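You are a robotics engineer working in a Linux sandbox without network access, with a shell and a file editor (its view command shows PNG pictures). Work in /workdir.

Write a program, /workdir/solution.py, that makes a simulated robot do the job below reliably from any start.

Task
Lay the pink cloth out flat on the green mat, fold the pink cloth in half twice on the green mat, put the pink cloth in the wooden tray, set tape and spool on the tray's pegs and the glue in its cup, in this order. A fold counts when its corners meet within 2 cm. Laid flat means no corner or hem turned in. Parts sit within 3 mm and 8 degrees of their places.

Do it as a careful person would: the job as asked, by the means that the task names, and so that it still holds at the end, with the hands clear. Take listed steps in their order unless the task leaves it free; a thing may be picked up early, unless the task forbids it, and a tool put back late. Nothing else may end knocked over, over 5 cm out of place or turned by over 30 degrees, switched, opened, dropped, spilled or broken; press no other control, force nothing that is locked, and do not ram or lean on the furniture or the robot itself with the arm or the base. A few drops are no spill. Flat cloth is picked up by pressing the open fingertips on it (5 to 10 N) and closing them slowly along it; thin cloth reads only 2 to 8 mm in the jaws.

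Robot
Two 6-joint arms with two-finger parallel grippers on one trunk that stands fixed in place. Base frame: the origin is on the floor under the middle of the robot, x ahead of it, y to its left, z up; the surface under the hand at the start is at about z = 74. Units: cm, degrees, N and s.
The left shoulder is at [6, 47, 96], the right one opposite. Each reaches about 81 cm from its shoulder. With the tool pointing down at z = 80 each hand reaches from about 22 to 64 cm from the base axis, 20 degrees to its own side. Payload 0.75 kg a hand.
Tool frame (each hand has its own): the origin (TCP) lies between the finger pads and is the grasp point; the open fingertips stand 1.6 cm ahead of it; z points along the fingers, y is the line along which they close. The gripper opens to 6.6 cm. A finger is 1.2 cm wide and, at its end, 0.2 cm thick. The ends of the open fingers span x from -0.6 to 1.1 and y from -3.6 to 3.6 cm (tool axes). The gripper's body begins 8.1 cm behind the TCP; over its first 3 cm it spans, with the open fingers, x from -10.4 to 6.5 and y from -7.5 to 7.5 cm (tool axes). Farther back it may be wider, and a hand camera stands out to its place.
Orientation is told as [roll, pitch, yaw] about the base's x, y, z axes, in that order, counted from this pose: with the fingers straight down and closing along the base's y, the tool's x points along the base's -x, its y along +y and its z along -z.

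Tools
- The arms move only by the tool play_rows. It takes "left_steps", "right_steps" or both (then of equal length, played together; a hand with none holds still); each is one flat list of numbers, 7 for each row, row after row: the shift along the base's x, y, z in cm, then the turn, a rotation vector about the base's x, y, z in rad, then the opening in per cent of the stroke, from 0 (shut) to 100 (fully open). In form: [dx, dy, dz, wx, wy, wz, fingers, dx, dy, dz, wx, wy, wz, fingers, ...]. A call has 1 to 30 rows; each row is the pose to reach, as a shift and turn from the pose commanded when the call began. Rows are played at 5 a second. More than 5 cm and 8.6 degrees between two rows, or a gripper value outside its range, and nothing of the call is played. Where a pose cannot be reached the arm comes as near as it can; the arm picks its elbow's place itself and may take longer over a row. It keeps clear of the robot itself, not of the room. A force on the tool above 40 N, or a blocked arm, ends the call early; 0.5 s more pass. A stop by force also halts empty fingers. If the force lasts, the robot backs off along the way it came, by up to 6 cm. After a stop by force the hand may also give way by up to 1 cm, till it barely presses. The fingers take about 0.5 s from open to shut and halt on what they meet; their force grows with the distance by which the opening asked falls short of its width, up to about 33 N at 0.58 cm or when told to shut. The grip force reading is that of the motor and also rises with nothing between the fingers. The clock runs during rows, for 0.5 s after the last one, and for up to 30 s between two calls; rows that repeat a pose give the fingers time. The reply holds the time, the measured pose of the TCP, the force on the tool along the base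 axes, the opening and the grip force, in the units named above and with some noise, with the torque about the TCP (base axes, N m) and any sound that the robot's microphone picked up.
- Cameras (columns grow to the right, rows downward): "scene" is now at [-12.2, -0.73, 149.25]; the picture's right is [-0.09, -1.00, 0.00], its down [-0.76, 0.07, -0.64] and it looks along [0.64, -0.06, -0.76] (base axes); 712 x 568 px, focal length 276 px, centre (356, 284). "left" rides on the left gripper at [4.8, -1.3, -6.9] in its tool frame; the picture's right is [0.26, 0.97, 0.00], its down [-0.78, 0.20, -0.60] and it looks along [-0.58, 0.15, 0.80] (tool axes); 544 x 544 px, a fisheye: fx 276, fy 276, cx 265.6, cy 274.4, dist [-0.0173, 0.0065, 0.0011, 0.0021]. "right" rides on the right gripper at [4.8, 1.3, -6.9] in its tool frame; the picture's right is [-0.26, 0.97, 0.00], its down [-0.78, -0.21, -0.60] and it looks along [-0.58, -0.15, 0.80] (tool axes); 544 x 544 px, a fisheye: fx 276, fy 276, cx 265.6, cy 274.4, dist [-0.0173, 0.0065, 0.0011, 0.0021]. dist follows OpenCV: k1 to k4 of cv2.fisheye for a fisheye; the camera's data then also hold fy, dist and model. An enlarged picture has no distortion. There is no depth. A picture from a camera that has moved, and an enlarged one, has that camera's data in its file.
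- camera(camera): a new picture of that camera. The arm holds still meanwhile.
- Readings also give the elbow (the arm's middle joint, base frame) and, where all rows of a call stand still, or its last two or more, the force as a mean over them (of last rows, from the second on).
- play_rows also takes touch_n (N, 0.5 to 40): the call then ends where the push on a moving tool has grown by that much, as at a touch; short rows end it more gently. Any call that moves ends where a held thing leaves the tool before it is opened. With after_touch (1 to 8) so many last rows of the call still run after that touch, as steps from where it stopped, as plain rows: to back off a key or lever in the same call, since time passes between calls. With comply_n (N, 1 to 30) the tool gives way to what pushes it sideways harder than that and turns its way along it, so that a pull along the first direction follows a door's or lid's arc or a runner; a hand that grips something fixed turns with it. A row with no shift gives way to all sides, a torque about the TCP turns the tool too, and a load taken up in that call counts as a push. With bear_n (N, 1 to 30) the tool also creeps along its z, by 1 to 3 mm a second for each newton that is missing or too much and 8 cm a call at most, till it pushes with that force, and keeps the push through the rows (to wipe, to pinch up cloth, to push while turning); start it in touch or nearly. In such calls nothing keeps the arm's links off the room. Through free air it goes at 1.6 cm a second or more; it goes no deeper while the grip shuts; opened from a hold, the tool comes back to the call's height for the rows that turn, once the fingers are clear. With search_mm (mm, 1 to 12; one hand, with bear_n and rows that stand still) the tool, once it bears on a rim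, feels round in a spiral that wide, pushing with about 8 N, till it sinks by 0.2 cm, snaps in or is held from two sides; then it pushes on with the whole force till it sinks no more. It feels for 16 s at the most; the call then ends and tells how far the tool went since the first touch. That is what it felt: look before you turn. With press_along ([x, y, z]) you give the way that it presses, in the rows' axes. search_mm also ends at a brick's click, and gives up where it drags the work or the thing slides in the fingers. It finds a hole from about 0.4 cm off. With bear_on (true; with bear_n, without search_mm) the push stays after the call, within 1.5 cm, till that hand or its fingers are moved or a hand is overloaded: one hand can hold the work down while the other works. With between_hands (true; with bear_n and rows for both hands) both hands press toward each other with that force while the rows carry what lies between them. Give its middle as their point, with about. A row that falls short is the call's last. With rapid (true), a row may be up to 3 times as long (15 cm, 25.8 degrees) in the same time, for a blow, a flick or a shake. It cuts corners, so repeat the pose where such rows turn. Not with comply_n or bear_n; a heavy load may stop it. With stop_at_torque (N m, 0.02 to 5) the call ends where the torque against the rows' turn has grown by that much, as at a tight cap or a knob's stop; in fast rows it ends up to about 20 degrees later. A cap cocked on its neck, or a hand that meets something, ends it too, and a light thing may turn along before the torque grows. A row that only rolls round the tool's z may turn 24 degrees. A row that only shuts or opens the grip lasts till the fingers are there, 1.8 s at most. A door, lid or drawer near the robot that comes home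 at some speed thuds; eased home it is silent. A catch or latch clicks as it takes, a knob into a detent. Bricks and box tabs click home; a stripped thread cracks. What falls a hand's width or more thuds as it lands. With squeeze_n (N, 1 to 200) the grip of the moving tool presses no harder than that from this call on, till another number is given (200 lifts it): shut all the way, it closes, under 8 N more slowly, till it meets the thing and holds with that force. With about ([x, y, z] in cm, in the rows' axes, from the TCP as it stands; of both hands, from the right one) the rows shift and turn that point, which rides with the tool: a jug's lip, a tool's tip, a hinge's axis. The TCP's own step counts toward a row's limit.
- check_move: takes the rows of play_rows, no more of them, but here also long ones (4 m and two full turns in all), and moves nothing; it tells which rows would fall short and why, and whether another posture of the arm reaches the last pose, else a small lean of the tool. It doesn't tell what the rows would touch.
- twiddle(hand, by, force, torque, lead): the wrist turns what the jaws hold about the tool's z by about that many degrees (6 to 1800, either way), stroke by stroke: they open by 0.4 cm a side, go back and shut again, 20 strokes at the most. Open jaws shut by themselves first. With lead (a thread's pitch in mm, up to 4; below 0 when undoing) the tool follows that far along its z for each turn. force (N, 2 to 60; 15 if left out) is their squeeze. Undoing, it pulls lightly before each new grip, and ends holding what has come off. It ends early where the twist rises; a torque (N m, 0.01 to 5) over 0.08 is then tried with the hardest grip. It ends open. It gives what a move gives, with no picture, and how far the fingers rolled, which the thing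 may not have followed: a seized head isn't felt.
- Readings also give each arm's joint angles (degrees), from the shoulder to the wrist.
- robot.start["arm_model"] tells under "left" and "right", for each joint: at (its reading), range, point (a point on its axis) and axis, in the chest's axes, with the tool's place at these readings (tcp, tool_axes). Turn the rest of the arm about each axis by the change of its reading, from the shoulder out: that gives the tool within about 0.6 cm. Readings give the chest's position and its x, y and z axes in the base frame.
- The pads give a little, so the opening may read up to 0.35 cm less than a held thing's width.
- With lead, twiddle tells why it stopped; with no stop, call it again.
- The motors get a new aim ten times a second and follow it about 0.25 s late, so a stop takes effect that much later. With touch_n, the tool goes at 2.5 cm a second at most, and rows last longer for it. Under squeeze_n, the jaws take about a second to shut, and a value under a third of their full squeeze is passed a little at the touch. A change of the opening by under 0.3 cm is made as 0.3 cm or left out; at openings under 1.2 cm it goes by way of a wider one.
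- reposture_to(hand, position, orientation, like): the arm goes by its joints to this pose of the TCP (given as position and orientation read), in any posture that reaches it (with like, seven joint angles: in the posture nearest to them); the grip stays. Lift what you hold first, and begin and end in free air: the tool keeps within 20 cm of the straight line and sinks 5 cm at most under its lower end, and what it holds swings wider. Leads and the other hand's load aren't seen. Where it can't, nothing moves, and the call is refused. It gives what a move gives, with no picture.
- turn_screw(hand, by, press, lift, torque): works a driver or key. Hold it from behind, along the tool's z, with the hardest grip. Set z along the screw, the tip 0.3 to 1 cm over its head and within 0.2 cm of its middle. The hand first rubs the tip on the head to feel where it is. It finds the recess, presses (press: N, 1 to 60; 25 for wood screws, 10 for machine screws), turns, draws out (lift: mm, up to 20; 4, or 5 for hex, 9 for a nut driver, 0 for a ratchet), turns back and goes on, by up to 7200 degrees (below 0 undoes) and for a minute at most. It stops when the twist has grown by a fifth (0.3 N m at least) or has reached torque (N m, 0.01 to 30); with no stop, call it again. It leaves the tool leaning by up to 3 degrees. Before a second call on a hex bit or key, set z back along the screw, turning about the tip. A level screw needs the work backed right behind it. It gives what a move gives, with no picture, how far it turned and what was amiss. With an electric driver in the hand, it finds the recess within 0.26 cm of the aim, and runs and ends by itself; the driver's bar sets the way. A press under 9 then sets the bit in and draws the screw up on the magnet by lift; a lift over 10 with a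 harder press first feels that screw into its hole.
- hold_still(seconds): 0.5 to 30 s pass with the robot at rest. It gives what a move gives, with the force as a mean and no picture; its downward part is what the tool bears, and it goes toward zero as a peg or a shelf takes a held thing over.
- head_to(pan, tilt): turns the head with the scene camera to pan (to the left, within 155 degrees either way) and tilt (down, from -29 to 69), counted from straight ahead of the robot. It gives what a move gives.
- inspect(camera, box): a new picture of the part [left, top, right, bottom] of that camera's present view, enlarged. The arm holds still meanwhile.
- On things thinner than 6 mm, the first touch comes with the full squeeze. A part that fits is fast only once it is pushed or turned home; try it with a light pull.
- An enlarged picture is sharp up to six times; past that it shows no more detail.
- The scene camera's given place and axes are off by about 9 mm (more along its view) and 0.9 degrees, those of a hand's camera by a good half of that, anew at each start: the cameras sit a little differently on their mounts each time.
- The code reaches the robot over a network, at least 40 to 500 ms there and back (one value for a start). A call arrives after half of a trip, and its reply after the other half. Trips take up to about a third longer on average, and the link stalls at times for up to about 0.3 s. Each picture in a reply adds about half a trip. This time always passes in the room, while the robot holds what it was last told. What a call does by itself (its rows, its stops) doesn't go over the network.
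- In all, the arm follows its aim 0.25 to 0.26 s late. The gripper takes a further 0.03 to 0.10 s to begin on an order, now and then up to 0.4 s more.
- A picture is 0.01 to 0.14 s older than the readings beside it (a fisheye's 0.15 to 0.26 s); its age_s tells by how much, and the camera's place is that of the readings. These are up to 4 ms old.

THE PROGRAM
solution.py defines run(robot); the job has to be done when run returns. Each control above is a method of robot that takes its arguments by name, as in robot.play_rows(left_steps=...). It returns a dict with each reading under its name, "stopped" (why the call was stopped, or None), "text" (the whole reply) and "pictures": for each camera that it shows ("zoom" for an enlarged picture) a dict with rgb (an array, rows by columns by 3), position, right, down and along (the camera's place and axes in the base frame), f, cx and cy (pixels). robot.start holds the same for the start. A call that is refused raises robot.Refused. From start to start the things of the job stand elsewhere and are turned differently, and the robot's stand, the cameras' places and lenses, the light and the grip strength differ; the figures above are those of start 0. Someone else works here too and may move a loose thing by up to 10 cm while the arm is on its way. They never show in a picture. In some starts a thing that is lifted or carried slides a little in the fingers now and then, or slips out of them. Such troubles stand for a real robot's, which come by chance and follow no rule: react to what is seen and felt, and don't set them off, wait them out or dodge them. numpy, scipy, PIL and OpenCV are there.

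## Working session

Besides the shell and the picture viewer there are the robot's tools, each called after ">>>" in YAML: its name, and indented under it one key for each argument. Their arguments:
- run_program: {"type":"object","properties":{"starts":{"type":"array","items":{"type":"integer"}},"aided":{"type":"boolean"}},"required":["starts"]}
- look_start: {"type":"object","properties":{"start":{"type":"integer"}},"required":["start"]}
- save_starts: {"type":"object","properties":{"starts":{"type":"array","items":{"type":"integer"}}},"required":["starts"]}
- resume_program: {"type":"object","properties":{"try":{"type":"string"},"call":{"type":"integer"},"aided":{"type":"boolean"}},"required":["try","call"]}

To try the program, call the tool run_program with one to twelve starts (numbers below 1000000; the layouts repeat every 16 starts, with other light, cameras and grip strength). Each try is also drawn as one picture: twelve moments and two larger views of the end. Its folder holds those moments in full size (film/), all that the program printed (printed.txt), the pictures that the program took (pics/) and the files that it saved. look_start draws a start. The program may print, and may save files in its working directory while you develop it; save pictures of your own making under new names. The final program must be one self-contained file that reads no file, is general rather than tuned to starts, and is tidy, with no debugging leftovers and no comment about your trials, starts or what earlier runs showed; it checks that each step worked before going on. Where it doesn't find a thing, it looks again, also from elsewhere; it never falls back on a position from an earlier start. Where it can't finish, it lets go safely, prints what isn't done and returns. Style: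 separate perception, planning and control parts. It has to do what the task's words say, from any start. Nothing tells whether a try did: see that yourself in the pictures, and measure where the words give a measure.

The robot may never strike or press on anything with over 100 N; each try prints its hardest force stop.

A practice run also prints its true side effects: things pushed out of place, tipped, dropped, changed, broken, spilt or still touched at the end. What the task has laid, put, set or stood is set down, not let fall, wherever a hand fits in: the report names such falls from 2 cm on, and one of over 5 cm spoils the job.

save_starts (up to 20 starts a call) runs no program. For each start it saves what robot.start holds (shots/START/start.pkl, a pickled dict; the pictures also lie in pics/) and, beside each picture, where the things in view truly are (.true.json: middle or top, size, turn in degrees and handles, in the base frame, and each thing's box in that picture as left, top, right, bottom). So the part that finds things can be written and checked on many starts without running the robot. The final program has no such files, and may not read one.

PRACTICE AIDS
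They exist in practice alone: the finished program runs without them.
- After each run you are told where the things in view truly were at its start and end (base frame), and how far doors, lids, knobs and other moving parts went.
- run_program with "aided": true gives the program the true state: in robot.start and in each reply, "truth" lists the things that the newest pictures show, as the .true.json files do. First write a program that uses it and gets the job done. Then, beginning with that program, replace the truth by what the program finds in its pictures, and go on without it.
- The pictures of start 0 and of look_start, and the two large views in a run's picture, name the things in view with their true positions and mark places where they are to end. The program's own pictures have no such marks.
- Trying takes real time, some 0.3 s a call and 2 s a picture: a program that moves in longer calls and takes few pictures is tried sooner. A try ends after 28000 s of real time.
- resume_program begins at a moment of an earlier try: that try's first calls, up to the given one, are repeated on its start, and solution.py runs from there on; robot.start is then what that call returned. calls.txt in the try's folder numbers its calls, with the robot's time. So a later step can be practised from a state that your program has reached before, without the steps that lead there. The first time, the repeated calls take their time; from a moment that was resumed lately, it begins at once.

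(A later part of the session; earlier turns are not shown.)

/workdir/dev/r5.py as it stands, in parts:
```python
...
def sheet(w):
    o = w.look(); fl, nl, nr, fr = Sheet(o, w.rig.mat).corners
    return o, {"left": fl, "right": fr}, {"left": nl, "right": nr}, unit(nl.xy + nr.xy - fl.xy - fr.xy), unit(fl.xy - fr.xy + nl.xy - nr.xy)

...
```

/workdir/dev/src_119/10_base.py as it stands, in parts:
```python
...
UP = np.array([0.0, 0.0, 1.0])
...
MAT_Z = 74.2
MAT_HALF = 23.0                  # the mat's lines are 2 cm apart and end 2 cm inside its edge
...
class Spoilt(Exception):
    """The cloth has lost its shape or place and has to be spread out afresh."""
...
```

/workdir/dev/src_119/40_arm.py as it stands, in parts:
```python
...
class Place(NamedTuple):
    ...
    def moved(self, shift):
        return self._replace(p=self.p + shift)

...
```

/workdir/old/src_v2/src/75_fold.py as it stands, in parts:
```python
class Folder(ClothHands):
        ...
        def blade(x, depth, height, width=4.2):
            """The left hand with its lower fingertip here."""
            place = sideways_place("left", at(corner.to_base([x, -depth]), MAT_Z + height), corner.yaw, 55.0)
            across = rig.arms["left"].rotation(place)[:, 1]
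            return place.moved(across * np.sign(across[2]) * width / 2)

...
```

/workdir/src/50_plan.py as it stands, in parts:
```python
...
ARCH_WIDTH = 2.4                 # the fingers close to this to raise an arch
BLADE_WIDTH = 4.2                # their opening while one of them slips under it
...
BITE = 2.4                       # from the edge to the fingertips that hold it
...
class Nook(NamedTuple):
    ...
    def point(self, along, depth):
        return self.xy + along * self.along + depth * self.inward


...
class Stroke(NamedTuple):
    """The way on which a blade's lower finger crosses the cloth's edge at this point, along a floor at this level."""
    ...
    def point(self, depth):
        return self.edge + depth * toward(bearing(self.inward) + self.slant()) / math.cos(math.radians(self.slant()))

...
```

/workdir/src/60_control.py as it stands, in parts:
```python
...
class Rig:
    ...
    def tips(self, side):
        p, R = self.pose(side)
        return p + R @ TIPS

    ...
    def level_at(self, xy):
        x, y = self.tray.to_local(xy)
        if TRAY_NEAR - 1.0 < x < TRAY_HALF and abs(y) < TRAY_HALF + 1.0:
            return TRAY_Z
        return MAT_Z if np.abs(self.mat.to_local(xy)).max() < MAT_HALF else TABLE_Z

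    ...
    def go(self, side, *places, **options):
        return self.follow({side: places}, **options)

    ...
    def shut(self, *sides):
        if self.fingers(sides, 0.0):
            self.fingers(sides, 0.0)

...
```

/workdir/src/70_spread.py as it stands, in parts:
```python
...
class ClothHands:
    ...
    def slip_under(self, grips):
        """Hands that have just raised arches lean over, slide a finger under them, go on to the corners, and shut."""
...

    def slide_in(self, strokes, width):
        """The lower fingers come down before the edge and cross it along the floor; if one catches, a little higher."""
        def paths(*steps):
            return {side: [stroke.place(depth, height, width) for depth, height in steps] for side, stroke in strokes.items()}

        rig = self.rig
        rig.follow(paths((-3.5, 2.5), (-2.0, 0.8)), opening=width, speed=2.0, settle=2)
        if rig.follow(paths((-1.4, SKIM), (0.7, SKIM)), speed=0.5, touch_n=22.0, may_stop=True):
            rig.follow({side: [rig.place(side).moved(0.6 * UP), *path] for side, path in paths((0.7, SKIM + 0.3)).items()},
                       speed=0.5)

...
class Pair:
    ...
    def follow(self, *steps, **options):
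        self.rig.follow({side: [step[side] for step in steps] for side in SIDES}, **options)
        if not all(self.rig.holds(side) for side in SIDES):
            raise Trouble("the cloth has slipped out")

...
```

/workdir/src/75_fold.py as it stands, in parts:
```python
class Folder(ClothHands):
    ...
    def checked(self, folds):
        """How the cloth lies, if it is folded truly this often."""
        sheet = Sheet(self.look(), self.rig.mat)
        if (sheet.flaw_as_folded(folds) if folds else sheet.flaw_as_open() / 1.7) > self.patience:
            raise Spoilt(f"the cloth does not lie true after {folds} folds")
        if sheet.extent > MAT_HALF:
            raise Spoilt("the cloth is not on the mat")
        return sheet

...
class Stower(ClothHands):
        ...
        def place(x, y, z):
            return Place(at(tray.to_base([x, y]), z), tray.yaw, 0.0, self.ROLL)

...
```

```bash
cd /workdir; sed -n 44,66p src/70_spread.py; cat dev/harness.py; cat dev/brief.py; cat dev/t7.py
```

```text
        rig.gather(sides, arch_width)
        self.slip_under(grips)
        return all(rig.holds(side) for side in sides)

    def slip_under(self, grips):
        """Hands that have just raised arches lean over, slide a finger under them, go on to the corners, and shut."""
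        rig, depth, strokes = self.rig, BITE + 0.3, {}
        for grip in grips:
            edge = grip.nook.point((rig.tips(grip.side)[:2] - grip.nook.xy) @ grip.nook.along, 0.3)
            strokes[grip.side] = Stroke(grip.blade, edge, grip.nook.inward, rig.level_at(edge))

        def corners(height, width):
            return {grip.side: grip.blade.place(grip.nook.point(grip.tail, depth), strokes[grip.side].floor - MAT_Z + height, width)
                    for grip in grips}

        rig.follow({side: [rig.place(side).moved(4.0 * UP), stroke.place(-3.0, 5.0, 0.0)._replace(roll=stroke.blade.roll / 5)]
                    for side, stroke in strokes.items()}, speed=1.5, opening=ARCH_WIDTH)
        self.slide_in(strokes, BLADE_WIDTH)
        rig.follow({side: [strokes[side].place(depth - 0.3, 0.6, BLADE_WIDTH), place]
                    for side, place in corners(0.7, BLADE_WIDTH).items()}, speed=0.8, settle=1)
        rig.follow({side: [place, corners(0.8, 1.0)[side]] for side, place in corners(0.8, 2.0).items()}, opening=2.0, speed=0.8)
        rig.shut(*strokes)



# ======================================================================== dev harness
import time as _time, pickle as _pickle, traceback as _tb, os as _os, glob as _glob
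np.set_printoptions(precision=1, suppress=True, linewidth=250)
_log = open("log.txt", "a")
_T0 = _time.time()
_S = {"t": 0.0, "n": 0, "call": 0, "pic": 0}
_print = print
_START = _os.getcwd().split("start")[-1]
def print(*a):
    _log.write("[%d %.0fs] " % (_S["call"], _S["t"]) + " ".join("%.2f" % x if isinstance(x, float) else str(x) for x in a) + "\n"); _log.flush()
class _Robot:
    def __init__(s, r): s._r = r; s.start = r.start; s.Refused = r.Refused
    def __getattr__(s, n):
        f = getattr(s._r, n)
        def g(**k):
            r = f(**k); _S["call"] += 1; _S["t"] = r.get("t", _S["t"])
            if r.get("stopped"): print("   STOP", r["stopped"])
            if n == "play_rows":
                x = [l for l in r["text"].split("\n") if not l.startswith(("left", "right", "chest", "head", "t:", "stop"))]
                if x: print("   TEXT", x)
            if r.get("pictures"):
                _S["truth"] = r.get("truth") or []
            return r
        return g
def _truth(name):
    x = [t for t in _S.get("truth", []) if t["name"] == name]
    return x[-1] if x else None
def _save(name, rgb):
    _S["n"] += 1; n = "d%03d_%s.jpg" % (_S["n"], name); cv2.imwrite(n, np.ascontiguousarray(rgb[..., ::-1]), [1, 88]); return n
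def _wrap(owner, name, after=None, before=None):
    if not (name in owner if isinstance(owner, dict) else hasattr(owner, name)): return
    f = owner[name] if isinstance(owner, dict) else getattr(owner, name)
    def g(*a, **k):
        if before: before(*a, **k)
        r = f(*a, **k)
        if after: after(r, *a, **k)
        return r
    if isinstance(owner, dict): owner[name] = g
    else: setattr(owner, name, g)
def _dump(rig, path="state.pkl"):
    _pickle.dump(dict(arms={s: a.__dict__ for s, a in rig.arms.items()}, mat=tuple(rig.mat), scene=rig.scene.__dict__, shift=_S.get("shift", 0), empty=getattr(rig, "empty", None), tray=rig.tray and tuple(rig.tray), standing={p.name: f for p, f in rig.standing.items()}), open(path, "wb"))
def _restore(robot, run):
    d = _pickle.load(open("/workdir/runs/%s_start%s/state.pkl" % (run, _START), "rb"))
    rig = Rig.__new__(Rig); rig.robot = robot; rig.reply = robot.hold_still(seconds=0.5); rig.arms = {}
    for s in SIDES:
        rig.arms[s] = Arm.__new__(Arm); rig.arms[s].__dict__.update(d["arms"][s])
    rig.mat = Frame(*d["mat"]); rig.scene = View.__new__(View); rig.scene.__dict__.update(d["scene"]); _S["shift"] = d["shift"]
    rig.tray = Frame(*d["tray"]) if d.get("tray") else Frame(rig.mat.to_base([7.0, -37.0]), rig.mat.yaw); rig.standing = {p: d["standing"][p.name] for p in PARTS if p.name in d.get("standing", {})}
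    rig.empty = d.get("empty") or {s: 0.0 for s in SIDES}
    rig.lag = {s: np.zeros(6) for s in SIDES}; rig.opening = {s: rig.width(s) if rig.width(s) > 1.0 else 0.0 for s in SIDES}; rig.aim = {}
    for s in SIDES:
        rig.opening[s] = min(rig.opening[s], STROKE); p, R = rig.pose(s); rig.aim[s] = Place(p, bearing(R[:, 1]) - 90.0)
    _S["rig"] = rig
    return rig
def _draw(o, view, centre, half):
    if half in (36.0, 30.0): return
    top = TopView(view, o.middle if o else centre, 27 if not o or o.area > 400 else 16, MAT_Z + .3, .12 if not o or o.area > 400 else .071)
    im = top.rgb.copy()
    if o:
        for c in o.corners():
            cv2.line(im, *[tuple(top.to_pixels(p).round().astype(int).tolist()) for p in (c.xy, c.xy + 1.5 * c.inward)], (0, 0, 255), 1)
    t = _truth("pink cloth")
    if t:
        for i, c in enumerate(t["own_corners"]):
            u = top.to_pixels(np.array(c[:2]) + _S.get("shift", 0)).round().astype(int).tolist(); cv2.circle(im, u, 4, (255, 255, 0), 1); cv2.putText(im, str(i), (u[0] + 5, u[1]), 0, .4, (255, 255, 0))
    name = _save("scene", im); _S["im"] = (top, im, name)
    print("  look", name, o and "cover %.2f" % (o.area / CLOTH ** 2), t and t["own_corners"], t and t["lies_open"])
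_wrap(globals(), "find_cloth", lambda o, view, centre, half, *a, **k: _draw(o, view, centre, half))
def _mark(w, outline, places, opening, *a, **k):
    top, im, name = _S["im"]
    for p in places.values():
        for k in (1, -1): cv2.circle(im, top.to_pixels(p.p[:2] + k * toward(p.heading + 90.0) * opening / 2).round().astype(int).tolist(), 3, (0, 255, 255), -1)
    cv2.imwrite(name, np.ascontiguousarray(im[..., ::-1]))
_wrap(ClothHands, "hover", None, _mark)
def _cal_after(r, rig):
    t = _truth("green mat"); _S["rig"] = rig
    if t: _S["shift"] = rig.mat.origin - t["top"][:2]
    print("calibrated", rig.mat, _S.get("shift"), [len(a.sightings) for a in rig.arms.values()], getattr(rig, "empty", None)); _dump(rig)
_wrap(Rig, "calibrate", _cal_after)
if _os.path.exists("/workdir/dev/hooks.py"): exec(open("/workdir/dev/hooks.py").read())
_run = run
def run(robot):
    try: _run(_Robot(robot))
    except Exception: print(_tb.format_exc()); _print("EXC", _tb.format_exc()[-200:])
    if "rig" in _S: _dump(_S["rig"])
    print("real time %.0f" % (_time.time() - _T0))
import sys,re
for d in sys.argv[1:]:
    out=[]
    for l in open(d+'/log.txt'):
        l=l.strip()
        m=re.match(r'\[(\d+) (\d+)s\]\s+(.*)',l)
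        if not m:
            if 'Error' in l: out.append('<'+l[:60]+'>')
            continue
        c,t,x=m.groups()
        if x.startswith('look'):
            p=x.split(); last=f"{p[1][1:4]}:{p[3] if len(p)>3 else ''}"
            if '-q' not in sys.argv: out.append(last)
        elif x.startswith('take'):
            out.append(''.join(a.upper()+b.lower() for a,b in re.findall(r"\('(.)\w+', '(.)",x))+('+' if '-> True' in x else '-'+x[x.rfind('['):].replace(' ','')))
        elif x.startswith('STAGE'):
            n=x.split()[1]; out.append((f"\n  [{c} {t}s] " if n in('find_diagonal','lay_from_end','fold_once','take_packet','run') else '')+{'find_diagonal':'HEAP','lay_from_end':'END','take_open_corners':'arch','take_crease_end':'crease','turn_over':'flip','turn_strip':'rot','run':'PARTS'}.get(n,n))
        elif x.startswith('flat?'): g=re.search(r'TRUE.*sides \[([^\]]*)\]',x); out.append('FLAT='+x.split()[3]+x.split()[1][0]+(g and '(%.1f)'%min(map(float,g.group(1).split())) or ''))
        elif x.startswith('folded?'): g=re.search(r'gap ([\d.]+)',x); out.append('F%s=%s(%s)'%(x.split()[1],x.split()[3],g and g.group(1)))
        elif x.startswith(('UNTANGLE','SHORT','STOP','spreading','start','stow','sett','gave','folding','STOWED')): out.append('<'+(x.replace('stopped in row ','r').replace('the force on the tool ','')[:44])+'>')
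        elif x.startswith('inserted'): out.append('ins'+x.split()[1][0])
        elif x.startswith('real'): out.append(f'end {t}s')
    print('==',d,' '.join(out))
exec(open('/workdir/dev/mock.py').read())
import traceback,time
def G(g): return g and (g.side, "B%+d/%d" % (g.blade.roll, g.blade.heading) if g.blade else "P", g.stand.p[:2], round(g.stand.heading), round(g.stand.tilt), round(float(g.cost), 1))
for n in (0,3):
    m,rig=mock_rig(n); rig.scene=View(m.start['pictures']['scene'])
    print(rig.mat)
    sp=Spreader(rig,False); m.poly=square(sp.goal); sp.run(); sheet=Sheet(sp.look(),rig.mat); print(sheet.sides, sheet.flaw_as_open())
    def attempt(f,*a):
        t=time.time(); m.t=0
        try: r=f(*a); print(f.__name__,'ok',round(m.t), '%.1fs'%(time.time()-t), m.worst); m.worst={}; return r
        except (Trouble,Spoilt) as t: print(f.__name__,'TROUBLE',t)
        except Exception: traceback.print_exc()
    rooms=lambda: {s:rig.room(s) for s in SIDES}
    for c in ((47,-2),(45,-10),(42,5),(50,8)):
      for ang in (0,20,40,-20,-40):
        m.poly=(np.array(square((0,0)))@turn('z',ang)[:2,:2].T+c).tolist(); o=sp.look(); g=end_grips(rooms(),o); print(c,ang,g and [G(x) for x in g])
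    m.poly=square(sp.goal); o=sp.look()
    attempt(sp.lay_from_end,o,end_grips(rooms(),o))
    far=[plan_bite(rig.room(s),o,Nook(sheet.corners[k],np.array([-1.,0]),sheet.inwards[j])) for s,k,j in (('left',0,0),('right',3,2))]; print([G(x) for x in far])
    if all(far): attempt(sp.lay_from_end,o,far)
    m.poly=[[66,13],[47,12],[30,-11],[52,-8]]
    attempt(sp.find_diagonal,sp.look()); sp.clean=sp.clean or ["left"]; attempt(sp.find_end); sp.put_down()
    m.poly=square(sp.goal)
    f=Folder(rig,1.0)
    attempt(f.fold_once,sheet,0)
    m.poly=square((45.5,-5.5),8.75,17.5); strip=Sheet(f.look(),rig.mat); print(strip.flaw_as_folded(1))
    attempt(f.turn_strip,strip,np.array([46.5,-3]))
    m.poly=square((46.5,-3),17.5,8.75); strip=Sheet(f.look(),rig.mat); print(strip.flaw_as_folded(1))
    attempt(f.fold_again,strip,0); f.check_layers=lambda *a: None; attempt(f.fold_again,strip,2)
    m.poly=square((45,-3),8.75); p=Sheet(f.look(),rig.mat); print(p.flaw_as_folded(2))
    s=Stower(rig); attempt(s.turn_packet,p); attempt(s.take_packet,p)
    attempt(s.draw_into,rig.tray); attempt(s.fetch,p.outline,rig.tray)
```

```bash
cd /workdir; for r in runs/120* runs/129* runs/130*; do echo == $r; grep -v "   pull \[" $r/log.txt | cut -c1-260; done
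```

```text
== runs/120_start8
[1 285s] 119 fold2(F); stow(S) 05:07:17
[2 285s]   look d001_scene.jpg cover 0.49 [[65.6, 4.3, 74.3], [31.5, 7.5, 74.7], [31.0, 7.8, 74.9], [65.1, 4.8, 74.3]] 0.50
[3 285s]   look d002_scene.jpg cover 0.49 [[65.6, 4.3, 74.3], [31.5, 7.5, 74.7], [31.0, 7.8, 74.9], [65.1, 4.8, 74.3]] 0.50
[3 285s]   folded? 1 flaw 0.33 cover 0.487 sides [34.54 17.17 34.91 17.29] diag [38.94 38.58] dents [0.3  0.   0.06 0.11] cham [0.59 0.34 0.25 0.25] ext 19.8 mid [46.65 -2.91] TRUE gap 0.7 far-near L [ 0.5 -0.3 -0.2] R [ 0.5 -0.5  0. ]
[11 304s]      mouth [('l', array([37.88,  6.78, 76.38]), array([ 0.6, -0.2,  3.5])), ('r', array([ 35.83, -10.47,  76.48]), array([-3.8, -2.1,  3.3]))] [array([-0.09, -1.  ]), array([0.1, 1. ])] ['d003_mouth_l.jpg', 'd004_mouth_r.jpg']
[12 307s]      slid None [('l', array([0.3 , 0.11, 0.37]), -38, array([ 4.9, -4.2, -4.3])), ('r', array([ 0.03, -0.06,  0.31]), 38, array([-3.2, -4.5,  3. ]))]
[12 307s]      vary {}
[14 311s]      atcorner [('l', array([32.12,  4.62,  0.82]), array([-0.04, -0.12,  0.38])), ('r', array([30.56, -7.62,  0.73]), array([-0.02,  0.03,  0.29]))] 
[15 312s]   take [('left', 'B-45/-5', array([35.58,  3.9 ]), -95, 33, 0.3), ('right', 'B+45/-5', array([34.12, -7.47]), 84, 33, 0.2)] -> True [0.19, 0.19]
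[16 312s]   HELD shut d005_shut.jpg corner-tips [-3.2  1.6  1.2] [-3.7  1.8  1.7] tips [32.   4.   1.4] [30.6 -7.   1.3] far [63.5  3.9  0. ] [62.8  4.5  0. ] [0.19, 0.19]
[16 312s] STAGE turn_over [0.19, 0.19]
[18 315s]   look d006_scene.jpg cover 0.23 [[54.9, 6.6, 74.3], [30.4, 4.5, 92.2], [32.2, 4.9, 91.8], [54.2, 7.1, 74.3]] 0.37
[19 315s]   HELD raised d007_raised.jpg corner-tips [-0.8 -0.5  3. ] [ 1.  -0.1  2.6] tips [30.4  4.7 14.9] [29.2 -7.2 14.9] far [54.1  6.3  0. ] [53.4  6.8  0. ] [0.19, 0.19]
[19 315s]    goal [51.58 -2.31] -4.10 12.97
[24 321s]   HELD down  corner-tips [2.4 0.9 1.4] [2.3 2.1 1.2] tips [52.1  3.9  1.7] [51.  -8.5  1.9] far [54.1  6.3  0. ] [53.5  6.8  0. ] [0.22, 0.19]
[29 333s]   look d009_scene.jpg cover 0.24 [[54.9, 6.6, 74.3], [56.1, 5.8, 74.4], [56.6, 6.4, 74.3], [54.3, 7.1, 74.3]] 0.26
[29 333s]   folded? 2 flaw 0.43 cover 0.244 sides [16.73 17.53 17.43 17.43] diag [24.49 24.38] dents [0.18 0.03 0.09 0.13] cham [0.71 0.29 0.31 0.23] ext 18.0 mid [46.54 -1.65] TRUE gap 2.4 far-near L [-0.5 -0.6  0.1] R [ 0.6 -0.5  0. ] L-R [ 1.8 -0.8  0.1]
[30 333s]   look d010_scene.jpg cover 0.24 [[54.9, 6.6, 74.3], [56.1, 5.8, 74.4], [56.6, 6.4, 74.3], [54.3, 7.1, 74.3]] 0.26
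[31 333s]   look d011_scene.jpg cover 0.24 [[54.9, 6.6, 74.3], [56.1, 5.8, 74.4], [56.6, 6.4, 74.3], [54.3, 7.1, 74.3]] 0.26
[31 333s] STAGE turn_packet [1.61, 1.58]
[38 351s] SURVEY Frame(origin=array([ 54.82, -47.31]), yaw=np.float64(-0.8351219019250445)) [('tape', array([-9.  , -1.65]), ([29.6, -40.5, 74.8], 0)), ('spool', array([-9.54, -2.69]), ([29.0, -49.8, 76.0], 0)), ('glue', array([-8.08, -0.64]), ([30.4, -55.7, 7
[39 351s]   look d012_scene.jpg cover 0.25 [[50.3, -3.1, 74.3], [50.4, -3.6, 74.7], [51.4, -1.5, 74.3], [49.5, -3.3, 74.3]] 0.26
[39 351s]   folded? 2 flaw 0.58 cover 0.247 sides [17.68 17.57 17.19 17.13] diag [24.79 24.4 ] dents [0.07 0.1  0.09 0.22] cham [0.61 0.67 0.6  0.08] ext 16.2 mid [ 52.87 -13.78] TRUE gap 2.6 far-near L [-1.  -2.1  0.4] R [0.8 0.2 0. ] L-R [1.  0.7 0.2]
[39 351s] STAGE take_packet [1.61, 6.57]
[43 357s]      mouth [('r', array([ 51.59, -23.31,  76.01]), array([-6. , -2. ,  3.2]))] [array([0.51, 0.86])] ['d013_mouth_r.jpg']
[44 360s]      slid None [('r', array([ 0.09, -0.16,  0.35]), 38, array([-5.9, -2.8,  2.4]))]
[44 360s]      vary {}
[45 362s]      atcorner [('r', array([ 49.68, -18.58,   0.28]), array([-0.06, -0.06, -0.13]))] 
[46 363s]   scooped 0.84
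[47 364s] STAGE draw_into [1.61, 0.84]
[51 372s]      TIGHT -0.9 [array([ 55.81, -47.6 ,  79.3 ]), array([ 55.7, -54.6,  75.8])]
[53 377s]      TIGHT 0.1 [array([ 55.65, -58.1 ,  80.8 ]), array([ 55.65, -58.1 ,  87.5 ])]
[57 384s] SURVEY Frame(origin=array([ 54.82, -47.31]), yaw=np.float64(-0.852067948368329)) [('tape', array([-8.99, -1.65]), ([29.6, -40.5, 74.8], 0)), ('spool', array([-9.53, -2.69]), ([29.0, -49.8, 76.0], 0)), ('glue', array([-8.08, -0.64]), ([30.4, -55.7, 78
[58 384s]   look d014_scene.jpg cover 0.26 [[49.1, -37.5, 74.6], [49.9, -38.2, 74.9], [50.2, -35.7, 74.6], [48.6, -37.8, 74.6]] 0.26
[58 384s]   folded? 2 flaw 1.78 cover 0.258 sides [18.44 18.88 16.5  18.  ] diag [24.28 26.44] dents [0.17 0.51 0.37 0.43] cham [0.54 1.38 0.92 0.83] ext 11.2 mid [ 55.22 -46.95] TRUE gap 2.6 far-near L [-0.3 -2.5  0.3] R [0.5 0.3 0. ] L-R [1.2 0.7 0.2]
[58 384s] STOWED True
[58 384s] 05:10:37
[58 384s] real time 735
== runs/129_start13
[1 322s] 119 fold2(F); stow(S) 05:39:46
[2 322s]   look d001_scene.jpg cover 0.49 [[65.1, 3.5, 74.3], [30.6, 6.8, 75.1], [29.8, 6.5, 75.0], [64.4, 4.1, 74.3]] 0.51
[3 322s]   look d002_scene.jpg cover 0.49 [[65.1, 3.5, 74.3], [30.6, 6.8, 75.1], [29.8, 6.5, 75.0], [64.4, 4.1, 74.3]] 0.51
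[3 322s]   folded? 1 flaw 0.43 rough 0.00 cover 0.489 sides [35.26 17.25 34.71 17.11] diag [38.99 38.96] dents [0.23 0.15 0.16 0.18] cham [0.56 0.78 0.16 0.34] ext 20.4 mid [46.8  -3.35] TRUE gap 0.9 far-near L [0.8 0.3 0.1] R [ 0.7 -0.6  0. ]
[11 341s]      mouth [('l', array([39.2 ,  6.04, 76.31]), array([ 1. , -0.6,  2.7])), ('r', array([ 38.49, -11.01,  76.25]), array([-3.1, -1.8,  4.3]))] [array([-0.08, -1.  ]), array([0.07, 1.  ])] ['d003_mouth_l.jpg', 'd004_mouth_r.jpg']
[12 344s]      slid None [('l', array([-0.07, -0.01,  0.33]), -38, array([ 4.3, -3.2, -4.2])), ('r', array([ 0.05, -0.25,  0.3 ]), 38, array([-2.1, -2.4,  2.6]))]
[12 344s]      vary {}
[14 348s]      atcorner [('l', array([31.57,  4.03,  0.72]), array([-0.12, -0.07,  0.3 ])), ('r', array([30.96, -8.52,  0.63]), array([-0.04, -0.02,  0.14]))] 
[15 354s]   take [('left', 'B-45/-4', array([37.2 ,  3.94]), -94, 33, 0.3), ('right', 'B+36/-4', array([36.47, -9.13]), 86, 33, 0.8)] -> True [0.2, 0.26]
[16 354s]   overhangs [array([4.5 , 1.69]), array([4.5 , 2.79])]
[17 354s]   HELD shut d005_shut.jpg corner-tips [-4.6  2.4 -0.9] [-6.5  2.2 -0.4] tips [31.4  3.4  1.3] [30.9 -7.7  1.1] far [60.7  4.   0. ] [59.5  4.7  0. ] [0.2, 0.26]
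[19 356s]   look d006_scene.jpg cover 0.40 [[60.3, 3.9, 74.3], [28.9, 4.5, 79.1], [27.6, 5.5, 78.7], [59.1, 4.6, 74.3]] 0.44
[19 356s]   layers depth -0.87
[20 358s] folding: a layer is not in the hand
[24 366s]   look d007_scene.jpg cover 0.49 [[58.6, 4.1, 74.3], [24.1, 2.8, 75.5], [22.2, 0.6, 74.3], [57.2, 4.7, 74.4]] 0.51
[24 366s]   folded? 1 flaw 1.32 rough 0.01 cover 0.487 sides [36.42 17.07 33.82 17.06] diag [38.69 39.36] dents [0.29 0.3  0.23 0.07] cham [0.66 1.93 0.15 0.13] ext 21.7 mid [41.13 -5.14] TRUE gap 3.1 far-near L [1.9 2.2 1.2] R [ 1.4 -0.6 -0.1]
[24 366s] STAGE turn_strip [1.4, 1.36]
[31 382s]   look d008_scene.jpg cover 0.49 [[63.4, 4.8, 74.3], [28.8, 5.1, 75.4], [27.1, 3.1, 74.3], [62.0, 5.4, 74.4]] 0.50
[31 382s]   folded? 1 flaw 0.92 rough 0.01 cover 0.488 sides [35.9  16.91 34.11 17.1 ] diag [38.65 39.16] dents [0.31 0.35 0.04 0.08] cham [ 0.54  1.66 -0.02  0.25] ext 19.0 mid [45.54 -3.63] TRUE gap 2.8 far-near L [1.7 2.  1.1] R [ 1.4 -0.6 -0.1]
[39 405s]      mouth [('l', array([35.45,  4.59, 76.79]), array([-3.2,  3.6,  3.4])), ('r', array([ 36.3 , -12.37,  76.37]), array([ 0.4, -0.7,  2. ]))] [array([ 0.01, -1.  ]), array([-0.01,  1.  ])] ['d009_mouth_l.jpg', 'd010_mouth_r.jpg']
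[40 409s]      slid None [('l', array([-0.04,  0.01,  0.33]), -38, array([-3.7,  4. ,  3.2])), ('r', array([ 0.14, -0.14,  0.3 ]), 38, array([ 5.4,  1.8, -5.9]))]
[40 409s]      vary {}
[42 412s]      atcorner [('l', array([29.63,  2.23,  0.74]), array([-0.06, -0.09,  0.32])), ('r', array([30.69, -9.87,  0.56]), array([-0.  ,  0.02,  0.13]))] 
[43 413s]   take [('left', 'B-45/0', array([33.19,  2.63]), -89, 33, 0.3), ('right', 'B+45/0', array([ 34.5 , -10.14]), 90, 33, 0.7)] -> True [0.22, 0.2]
[44 413s]   overhangs [array([4.5 , 1.65]), array([4.5 , 2.87])]
[45 413s]   HELD shut d011_shut.jpg corner-tips [-3.   1.8 -1.3] [-4.6  1.8  0.4] tips [29.5  1.5  1.3] [30.5 -9.   1.2] far [60.6  5.1  0. ] [58.8  5.7  0.1] [0.22, 0.2]
[47 415s]   look d012_scene.jpg cover 0.38 [[60.2, 5.0, 74.3], [28.3, 1.8, 78.9], [26.5, 1.3, 81.3], [58.4, 5.6, 74.4]] 0.44
[47 415s]   layers depth -3.17
[47 415s] STAGE turn_over [0.22, 0.2]
[49 419s]   look d013_scene.jpg cover 0.21 [[48.5, 3.6, 74.3], [22.9, 3.9, 91.0], [24.9, 2.1, 93.8], [46.5, 4.4, 74.4]] 0.35
[50 419s]   HELD raised d014_raised.jpg corner-tips [-3.   0.2  1.2] [-1.  -1.6  4. ] tips [26.3  3.8 15.5] [26.  -7.1 15.2] far [48.9  3.7  0. ] [46.9  4.5  0.2] [0.22, 0.2]
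[50 419s]    goal [42.9  -3.04] -10.04 12.19
[53 425s]   HELD down  corner-tips [ 0.7 -1.7  2.7] [4.1 0.8 1.3] tips [43.1  2.   1.8] [41.4 -8.7  1.8] far [50.   2.8  0. ] [48.5  3.5  0.1] [0.22, 0.2]
[62 437s]   look d017_scene.jpg cover 0.27 [[49.0, 2.5, 74.3], [50.5, -7.4, 76.5], [50.9, -7.7, 74.3], [47.5, 3.1, 74.4]] 0.30
[62 437s]   folded? 2 flaw 7.75 rough 0.05 cover 0.273 sides [13.16 17.7  18.72 24.85] diag [23.67 28.7 ] dents [0.13 0.13 0.15 1.03] cham [0.46 0.07 0.11 2.31] ext 15.5 mid [40.2  -6.57] TRUE gap 11.3 far-near L [-0.4  0.3  2.2] R [ 1.5 -0.6 -0.1] L-R [  2.5 
[62 437s] Traceback (most recent call last):
  File "solution.py", line 2261, in run
    try: _run(_Robot(robot))
         ~~~~^^^^^^^^^^^^^^^
  File "solution.py", line 2137, in run
    exec(cmd, globals(), dict(rig=rig, F=Folder(rig, 3.0), S=Stower(rig)))
    ~~~~^^^^^^^^^^^^^^^^^^^^^^^^^^^^^^^^^^^^^^^^^^^^^^^^^^^^^^^^^^^^^^^^^^
  File "<string>", line 1, in <module>
  File "solution.py", line 2156, in fold2
    def fold2(F): order(F); F.attempt(F.fold_again, 1); F.checked(2)
                                                        ~~~~~~~~~^^^
  File "solution.py", line 1793, in checked
    raise Spoilt(f"the cloth does not lie true after {folds} folds")
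<run_path>.Spoilt: the cloth does not lie true after 2 folds

[62 437s] real time 213
== runs/130_start8
[1 285s] 119 fold2(F); stow(S) 05:43:52
[2 285s]   look d001_scene.jpg cover 0.49 [[65.6, 4.3, 74.3], [31.5, 7.5, 74.7], [31.0, 7.8, 74.9], [65.1, 4.8, 74.3]] 0.50
[3 285s]   look d002_scene.jpg cover 0.49 [[65.6, 4.3, 74.3], [31.5, 7.5, 74.7], [31.0, 7.8, 74.9], [65.1, 4.8, 74.3]] 0.50
[3 285s]   folded? 1 flaw 0.34 rough 0.00 cover 0.487 sides [34.54 17.17 34.91 17.31] diag [38.96 38.58] dents [0.31 0.   0.06 0.11] cham [0.62 0.34 0.26 0.25] ext 19.8 mid [46.65 -2.9 ] TRUE gap 0.7 far-near L [ 0.5 -0.3 -0.2] R [ 0.5 -0.5  0. ]
[11 310s]      mouth [('l', array([40.07,  6.49, 76.39]), array([-0.3, -0.5,  3.3])), ('r', array([ 38.02, -10.81,  76.38]), array([-4.9, -2.4,  2.8]))] [array([-0.09, -1.  ]), array([0.1, 1. ])] ['d003_mouth_l.jpg', 'd004_mouth_r.jpg']
[12 313s]      slid None [('l', array([0.45, 0.47, 0.25]), -38, array([ 3.1, -1.9, -3.7])), ('r', array([ 0.09, -0.12,  0.31]), 38, array([-3.6, -4.4,  2.7]))]
[12 313s]      vary {}
[14 317s]      atcorner [('l', array([32.07,  4.62,  0.81]), array([-0.08, -0.11,  0.38])), ('r', array([30.56, -7.57,  0.68]), array([-0.02,  0.06,  0.23]))] 
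[15 318s]   take [('left', 'B-45/-5', array([37.65,  4.51]), -95, 33, 0.3), ('right', 'B+45/-5', array([36.03, -8.46]), 84, 33, 0.2)] -> True [0.19, 0.15]
[16 318s]   overhangs [array([0.64, 2.39]), array([4.5, 3.2])]
[17 318s]   HELD shut d005_shut.jpg corner-tips [-6.   2.4  0.1] [-6.5  2.8  0.3] tips [32.   3.9  1.4] [30.6 -6.9  1.3] far [60.1  4.5  0. ] [59.4  5.   0. ] [0.19, 0.15]
[19 320s]   look d006_scene.jpg cover 0.42 [[60.9, 4.8, 74.3], [29.5, 5.9, 79.5], [28.2, 5.4, 80.9], [60.2, 5.3, 74.3]] 0.45
[19 320s]   layers depth 1.32
[20 322s] folding: a layer is not in the hand
[24 331s]   look d007_scene.jpg cover 0.49 [[60.9, 4.8, 74.3], [26.5, 7.5, 74.9], [26.2, 7.7, 75.1], [60.2, 5.3, 74.3]] 0.50
[24 331s]   folded? 1 flaw 0.46 rough 0.01 cover 0.489 sides [34.95 17.12 34.61 17.36] diag [38.65 38.99] dents [0.21 0.28 0.05 0.02] cham [0.57 0.83 0.19 0.22] ext 24.0 mid [41.96 -2.46] TRUE gap 0.9 far-near L [ 0.3 -0.2 -0.2] R [ 0.7 -0.5  0. ]
[24 331s] Traceback (most recent call last):
  File "solution.py", line 2261, in run
    try: _run(_Robot(robot))
         ~~~~^^^^^^^^^^^^^^^
  File "solution.py", line 2137, in run
    exec(cmd, globals(), dict(rig=rig, F=Folder(rig, 3.0), S=Stower(rig)))
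    ~~~~^^^^^^^^^^^^^^^^^^^^^^^^^^^^^^^^^^^^^^^^^^^^^^^^^^^^^^^^^^^^^^^^^^
  File "<string>", line 1, in <module>
  File "solution.py", line 2156, in fold2
    def fold2(F): order(F); F.attempt(F.fold_again, 1); F.checked(2)
                            ~~~~~~~~~^^^^^^^^^^^^^^^^^
  File "solution.py", line 1801, in attempt
    sheet = self.checked(folds)
  File "solution.py", line 1795, in checked
    raise Spoilt("the cloth is not on the mat")
<run_path>.Spoilt: the cloth is not on the mat

[24 331s] real time 88
```

```bash
cd /workdir; python3 - <<'E'
import re
p='src/70_spread.py'; s=open(p).read()
a=s.index("    def slip_under(self, grips):"); b=s.index("    def slide_in(self")
s=s[:a]+'''    def slip_under(self, grips):
        """Hands that have just raised arches lean over, slide a finger under them, go on to the corners, and shut.

        They go to their corners in turn, since together they would drag the cloth along.
        """
        rig, depth, strokes = self.rig, BITE + 0.3, {}
        for grip in grips:
            edge = grip.nook.point((rig.tips(grip.side)[:2] - grip.nook.xy) @ grip.nook.along, 0.3)
            strokes[grip.side] = Stroke(grip.blade, edge, grip.nook.inward, rig.level_at(edge))
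        rig.follow({side: [rig.place(side).moved(4.0 * UP), stroke.place(-3.0, 5.0, 0.0)._replace(roll=stroke.blade.roll / 5)]
                    for side, stroke in strokes.items()}, speed=1.5, opening=ARCH_WIDTH)
        self.slide_in(strokes, BLADE_WIDTH)
        rig.follow({side: [stroke.place(depth - 0.6, 0.5, BLADE_WIDTH)] for side, stroke in strokes.items()}, speed=0.8)
        for grip in grips:
            corner, floor = grip.nook.point(grip.tail, depth), strokes[grip.side].floor - MAT_Z
            rig.go(grip.side, grip.blade.place(corner, floor + 0.6, BLADE_WIDTH), speed=0.8, settle=1)
            rig.go(grip.side, *[grip.blade.place(corner, floor + 0.8, width) for width in (2.0, 1.0)], opening=2.0, speed=0.8)
            rig.shut(grip.side)

'''+s[b:]
open(p,'w').write(s)
p='src/75_fold.py'; s=open(p).read()
s=s.replace("""        if sheet.extent > MAT_HALF:
            raise Spoilt("the cloth is not on the mat")""","""        if sheet.extent > MAT_HALF and folds != 1:
            raise Spoilt("the cloth is not on the mat")""")
open(p,'w').write(s)
E
dev/build.sh r14; python3 dev/t7.py 2>&1 | tail -22; printf '119 fold2(F); stow(S)\n119 fold2(F); stow(S)\n' > dev/queue
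```

```text
(42, 5) -40 None
(50, 8) 0 [('left', 'B-45/0', array([38.  , 23.32]), -89, 0, 0.3), ('right', 'B+45/1', array([37.73, -7.42]), 91, 0, 0.3)]
(50, 8) 20 [('left', 'B-36/5', array([33.54, 18.32]), -69, 0, 1.1), ('right', 'B+45/18', array([ 44.29, -10.25]), 108, 0, 0.4)]
(50, 8) 40 [('left', 'P', array([32.89, 13.48]), -49, 0, 0.0), ('right', 'P', array([52.19, -9.28]), 111, 14, 1.4)]
(50, 8) -20 [('left', 'B-45/-18', array([44.25, 26.43]), -109, 0, 0.5), ('right', 'B+36/-6', array([33.37, -2.2 ]), 69, 0, 1.0)]
(50, 8) -40 [('left', 'P', array([52.41, 25.76]), -130, 0, 0.7), ('right', 'P', array([32.98,  2.48]), 51, 0, 0.1)]
lay_from_end ok 56 0.4s {('left', np.float64(30.0), np.float64(10.0), np.float64(75.0)): (0.0, array([ -41.,   46.,  108., -101.,   33.,   51.]))}
[('left', 'B-45/15', array([59.98,  8.74]), -75, 30, 1.9), ('right', 'B+36/0', array([ 59.82, -20.92]), 90, 12, 1.2)]
lay_from_end ok 55 0.4s {}
find_diagonal TROUBLE the cloth has slipped out
find_end TROUBLE the cloth has slipped out
fold_once ok 49 1.0s {('left', np.float64(30.0), np.float64(10.0), np.float64(75.0)): (0.0, array([ -41.,   46.,  109., -101.,   33.,   52.]))}
0.6963303849931108
turn_strip ok 19 0.3s {}
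0.9015388392791301
fold_again TROUBLE a layer is not in the hand
fold_again TROUBLE the cloth is out of place
0.8867972309574021
turn_packet ok 19 0.1s {('left', np.float64(30.0), np.float64(5.0), np.float64(75.0)): (0.0, array([ -49.,   46.,  104., -102.,   28.,   45.])), ('right', np.float64(30.0), np.float64(-10.0), np.float64(80.0)): (0.0, array([ 44.,  43., 110., 102.,  32., -51.])), ('right', np.float64(30.0), np.float64(-10.0), np.float64(75.0)): (0.0, array([ 42.,  45., 111., 104.,  34., -55.]))}
take_packet ok 12 0.0s {}
draw_into ok 14 0.1s {}
fetch ok 10 0.0s {}
```

>>> resume_program:
  try: "119_start13"
  call: 140
  aided: true

```text
start 13: the program ran to its end; ended at 428 s after 67 calls; force stops 0; side effects: none; picture: runs/131_start13/film.png
truly, at the start (base frame, cm): pink cloth middle [45.5, 39.6, 76.3], its own corners [[35.1, 45.5, 74.1], [41.1, 36.2, 74.1], [40.8, 34.7, 74.1], [56.1, 44.1, 74.1]], 24% lying open; green mat top [44.0, -5.0, 74.2], turned -90.0 degrees; wooden tray top [51.0, -42.0, 74.5], turned -90.0 degrees; narrow green tape roll middle [23.8, -33.1, 74.8], turned -180.0 degrees; copper wire spool middle [25.6, -44.1, 76.0], turned -165.0 degrees; small white glue bottle middle [26.5, -59.4, 78.7], turned 53.0 degrees; wooden tray middle [46.5, -42.0, 75.7], turned -90.0 degrees
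truly, at the end (base frame, cm): pink cloth middle [50.8, -41.2, 74.9], its own corners [[43.7, -30.9, 74.6], [44.7, -34.4, 74.9], [43.9, -30.9, 74.8], [43.4, -31.3, 74.7]], 26% lying open; green mat top [44.0, -5.0, 74.2], turned -90.0 degrees; wooden tray top [50.9, -42.2, 74.5], turned -90.0 degrees; narrow green tape roll middle [23.8, -33.1, 74.8], turned -180.0 degrees; copper wire spool middle [25.6, -44.1, 76.0], turned -165.0 degrees; small white glue bottle middle [26.5, -59.4, 78.7], turned 53.0 degrees; wooden tray middle [46.4, -42.2, 75.7], turned -90.0 degrees
```

>>> resume_program:
  try: "119_start8"
  call: 125
  aided: true

```text
start 8: the program ran to its end; ended at 401 s after 67 calls; force stops 0; side effects: none; picture: runs/132_start8/film.png
truly, at the start (base frame, cm): pink cloth middle [53.9, 31.2, 76.5], its own corners [[45.2, 40.0, 74.8], [48.9, 30.3, 75.6], [44.3, 20.4, 75.1], [58.6, 35.4, 75.2]], 24% lying open; green mat top [49.0, -10.0, 74.2], turned -90.0 degrees; wooden tray top [56.0, -47.0, 74.5], turned -90.0 degrees; narrow green tape roll middle [29.6, -40.5, 74.8], turned 172.0 degrees; copper wire spool middle [29.0, -49.8, 76.0], turned -179.0 degrees; small white glue bottle middle [30.4, -55.7, 78.7], turned -61.0 degrees; wooden tray middle [51.5, -47.0, 75.7], turned -90.0 degrees
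truly, at the end (base frame, cm): pink cloth middle [56.3, -48.3, 74.9], its own corners [[49.3, -38.5, 74.6], [47.8, -42.0, 74.6], [49.1, -39.3, 74.7], [48.9, -39.5, 74.6]], 26% lying open; green mat top [49.0, -10.0, 74.2], turned -90.0 degrees; wooden tray top [55.9, -47.2, 74.5], turned -90.0 degrees; narrow green tape roll middle [29.6, -40.5, 74.8], turned 172.0 degrees; copper wire spool middle [29.0, -49.8, 76.0], turned -179.0 degrees; small white glue bottle middle [30.4, -55.7, 78.7], turned -61.0 degrees; wooden tray middle [51.4, -47.2, 75.7], turned -90.0 degrees
```

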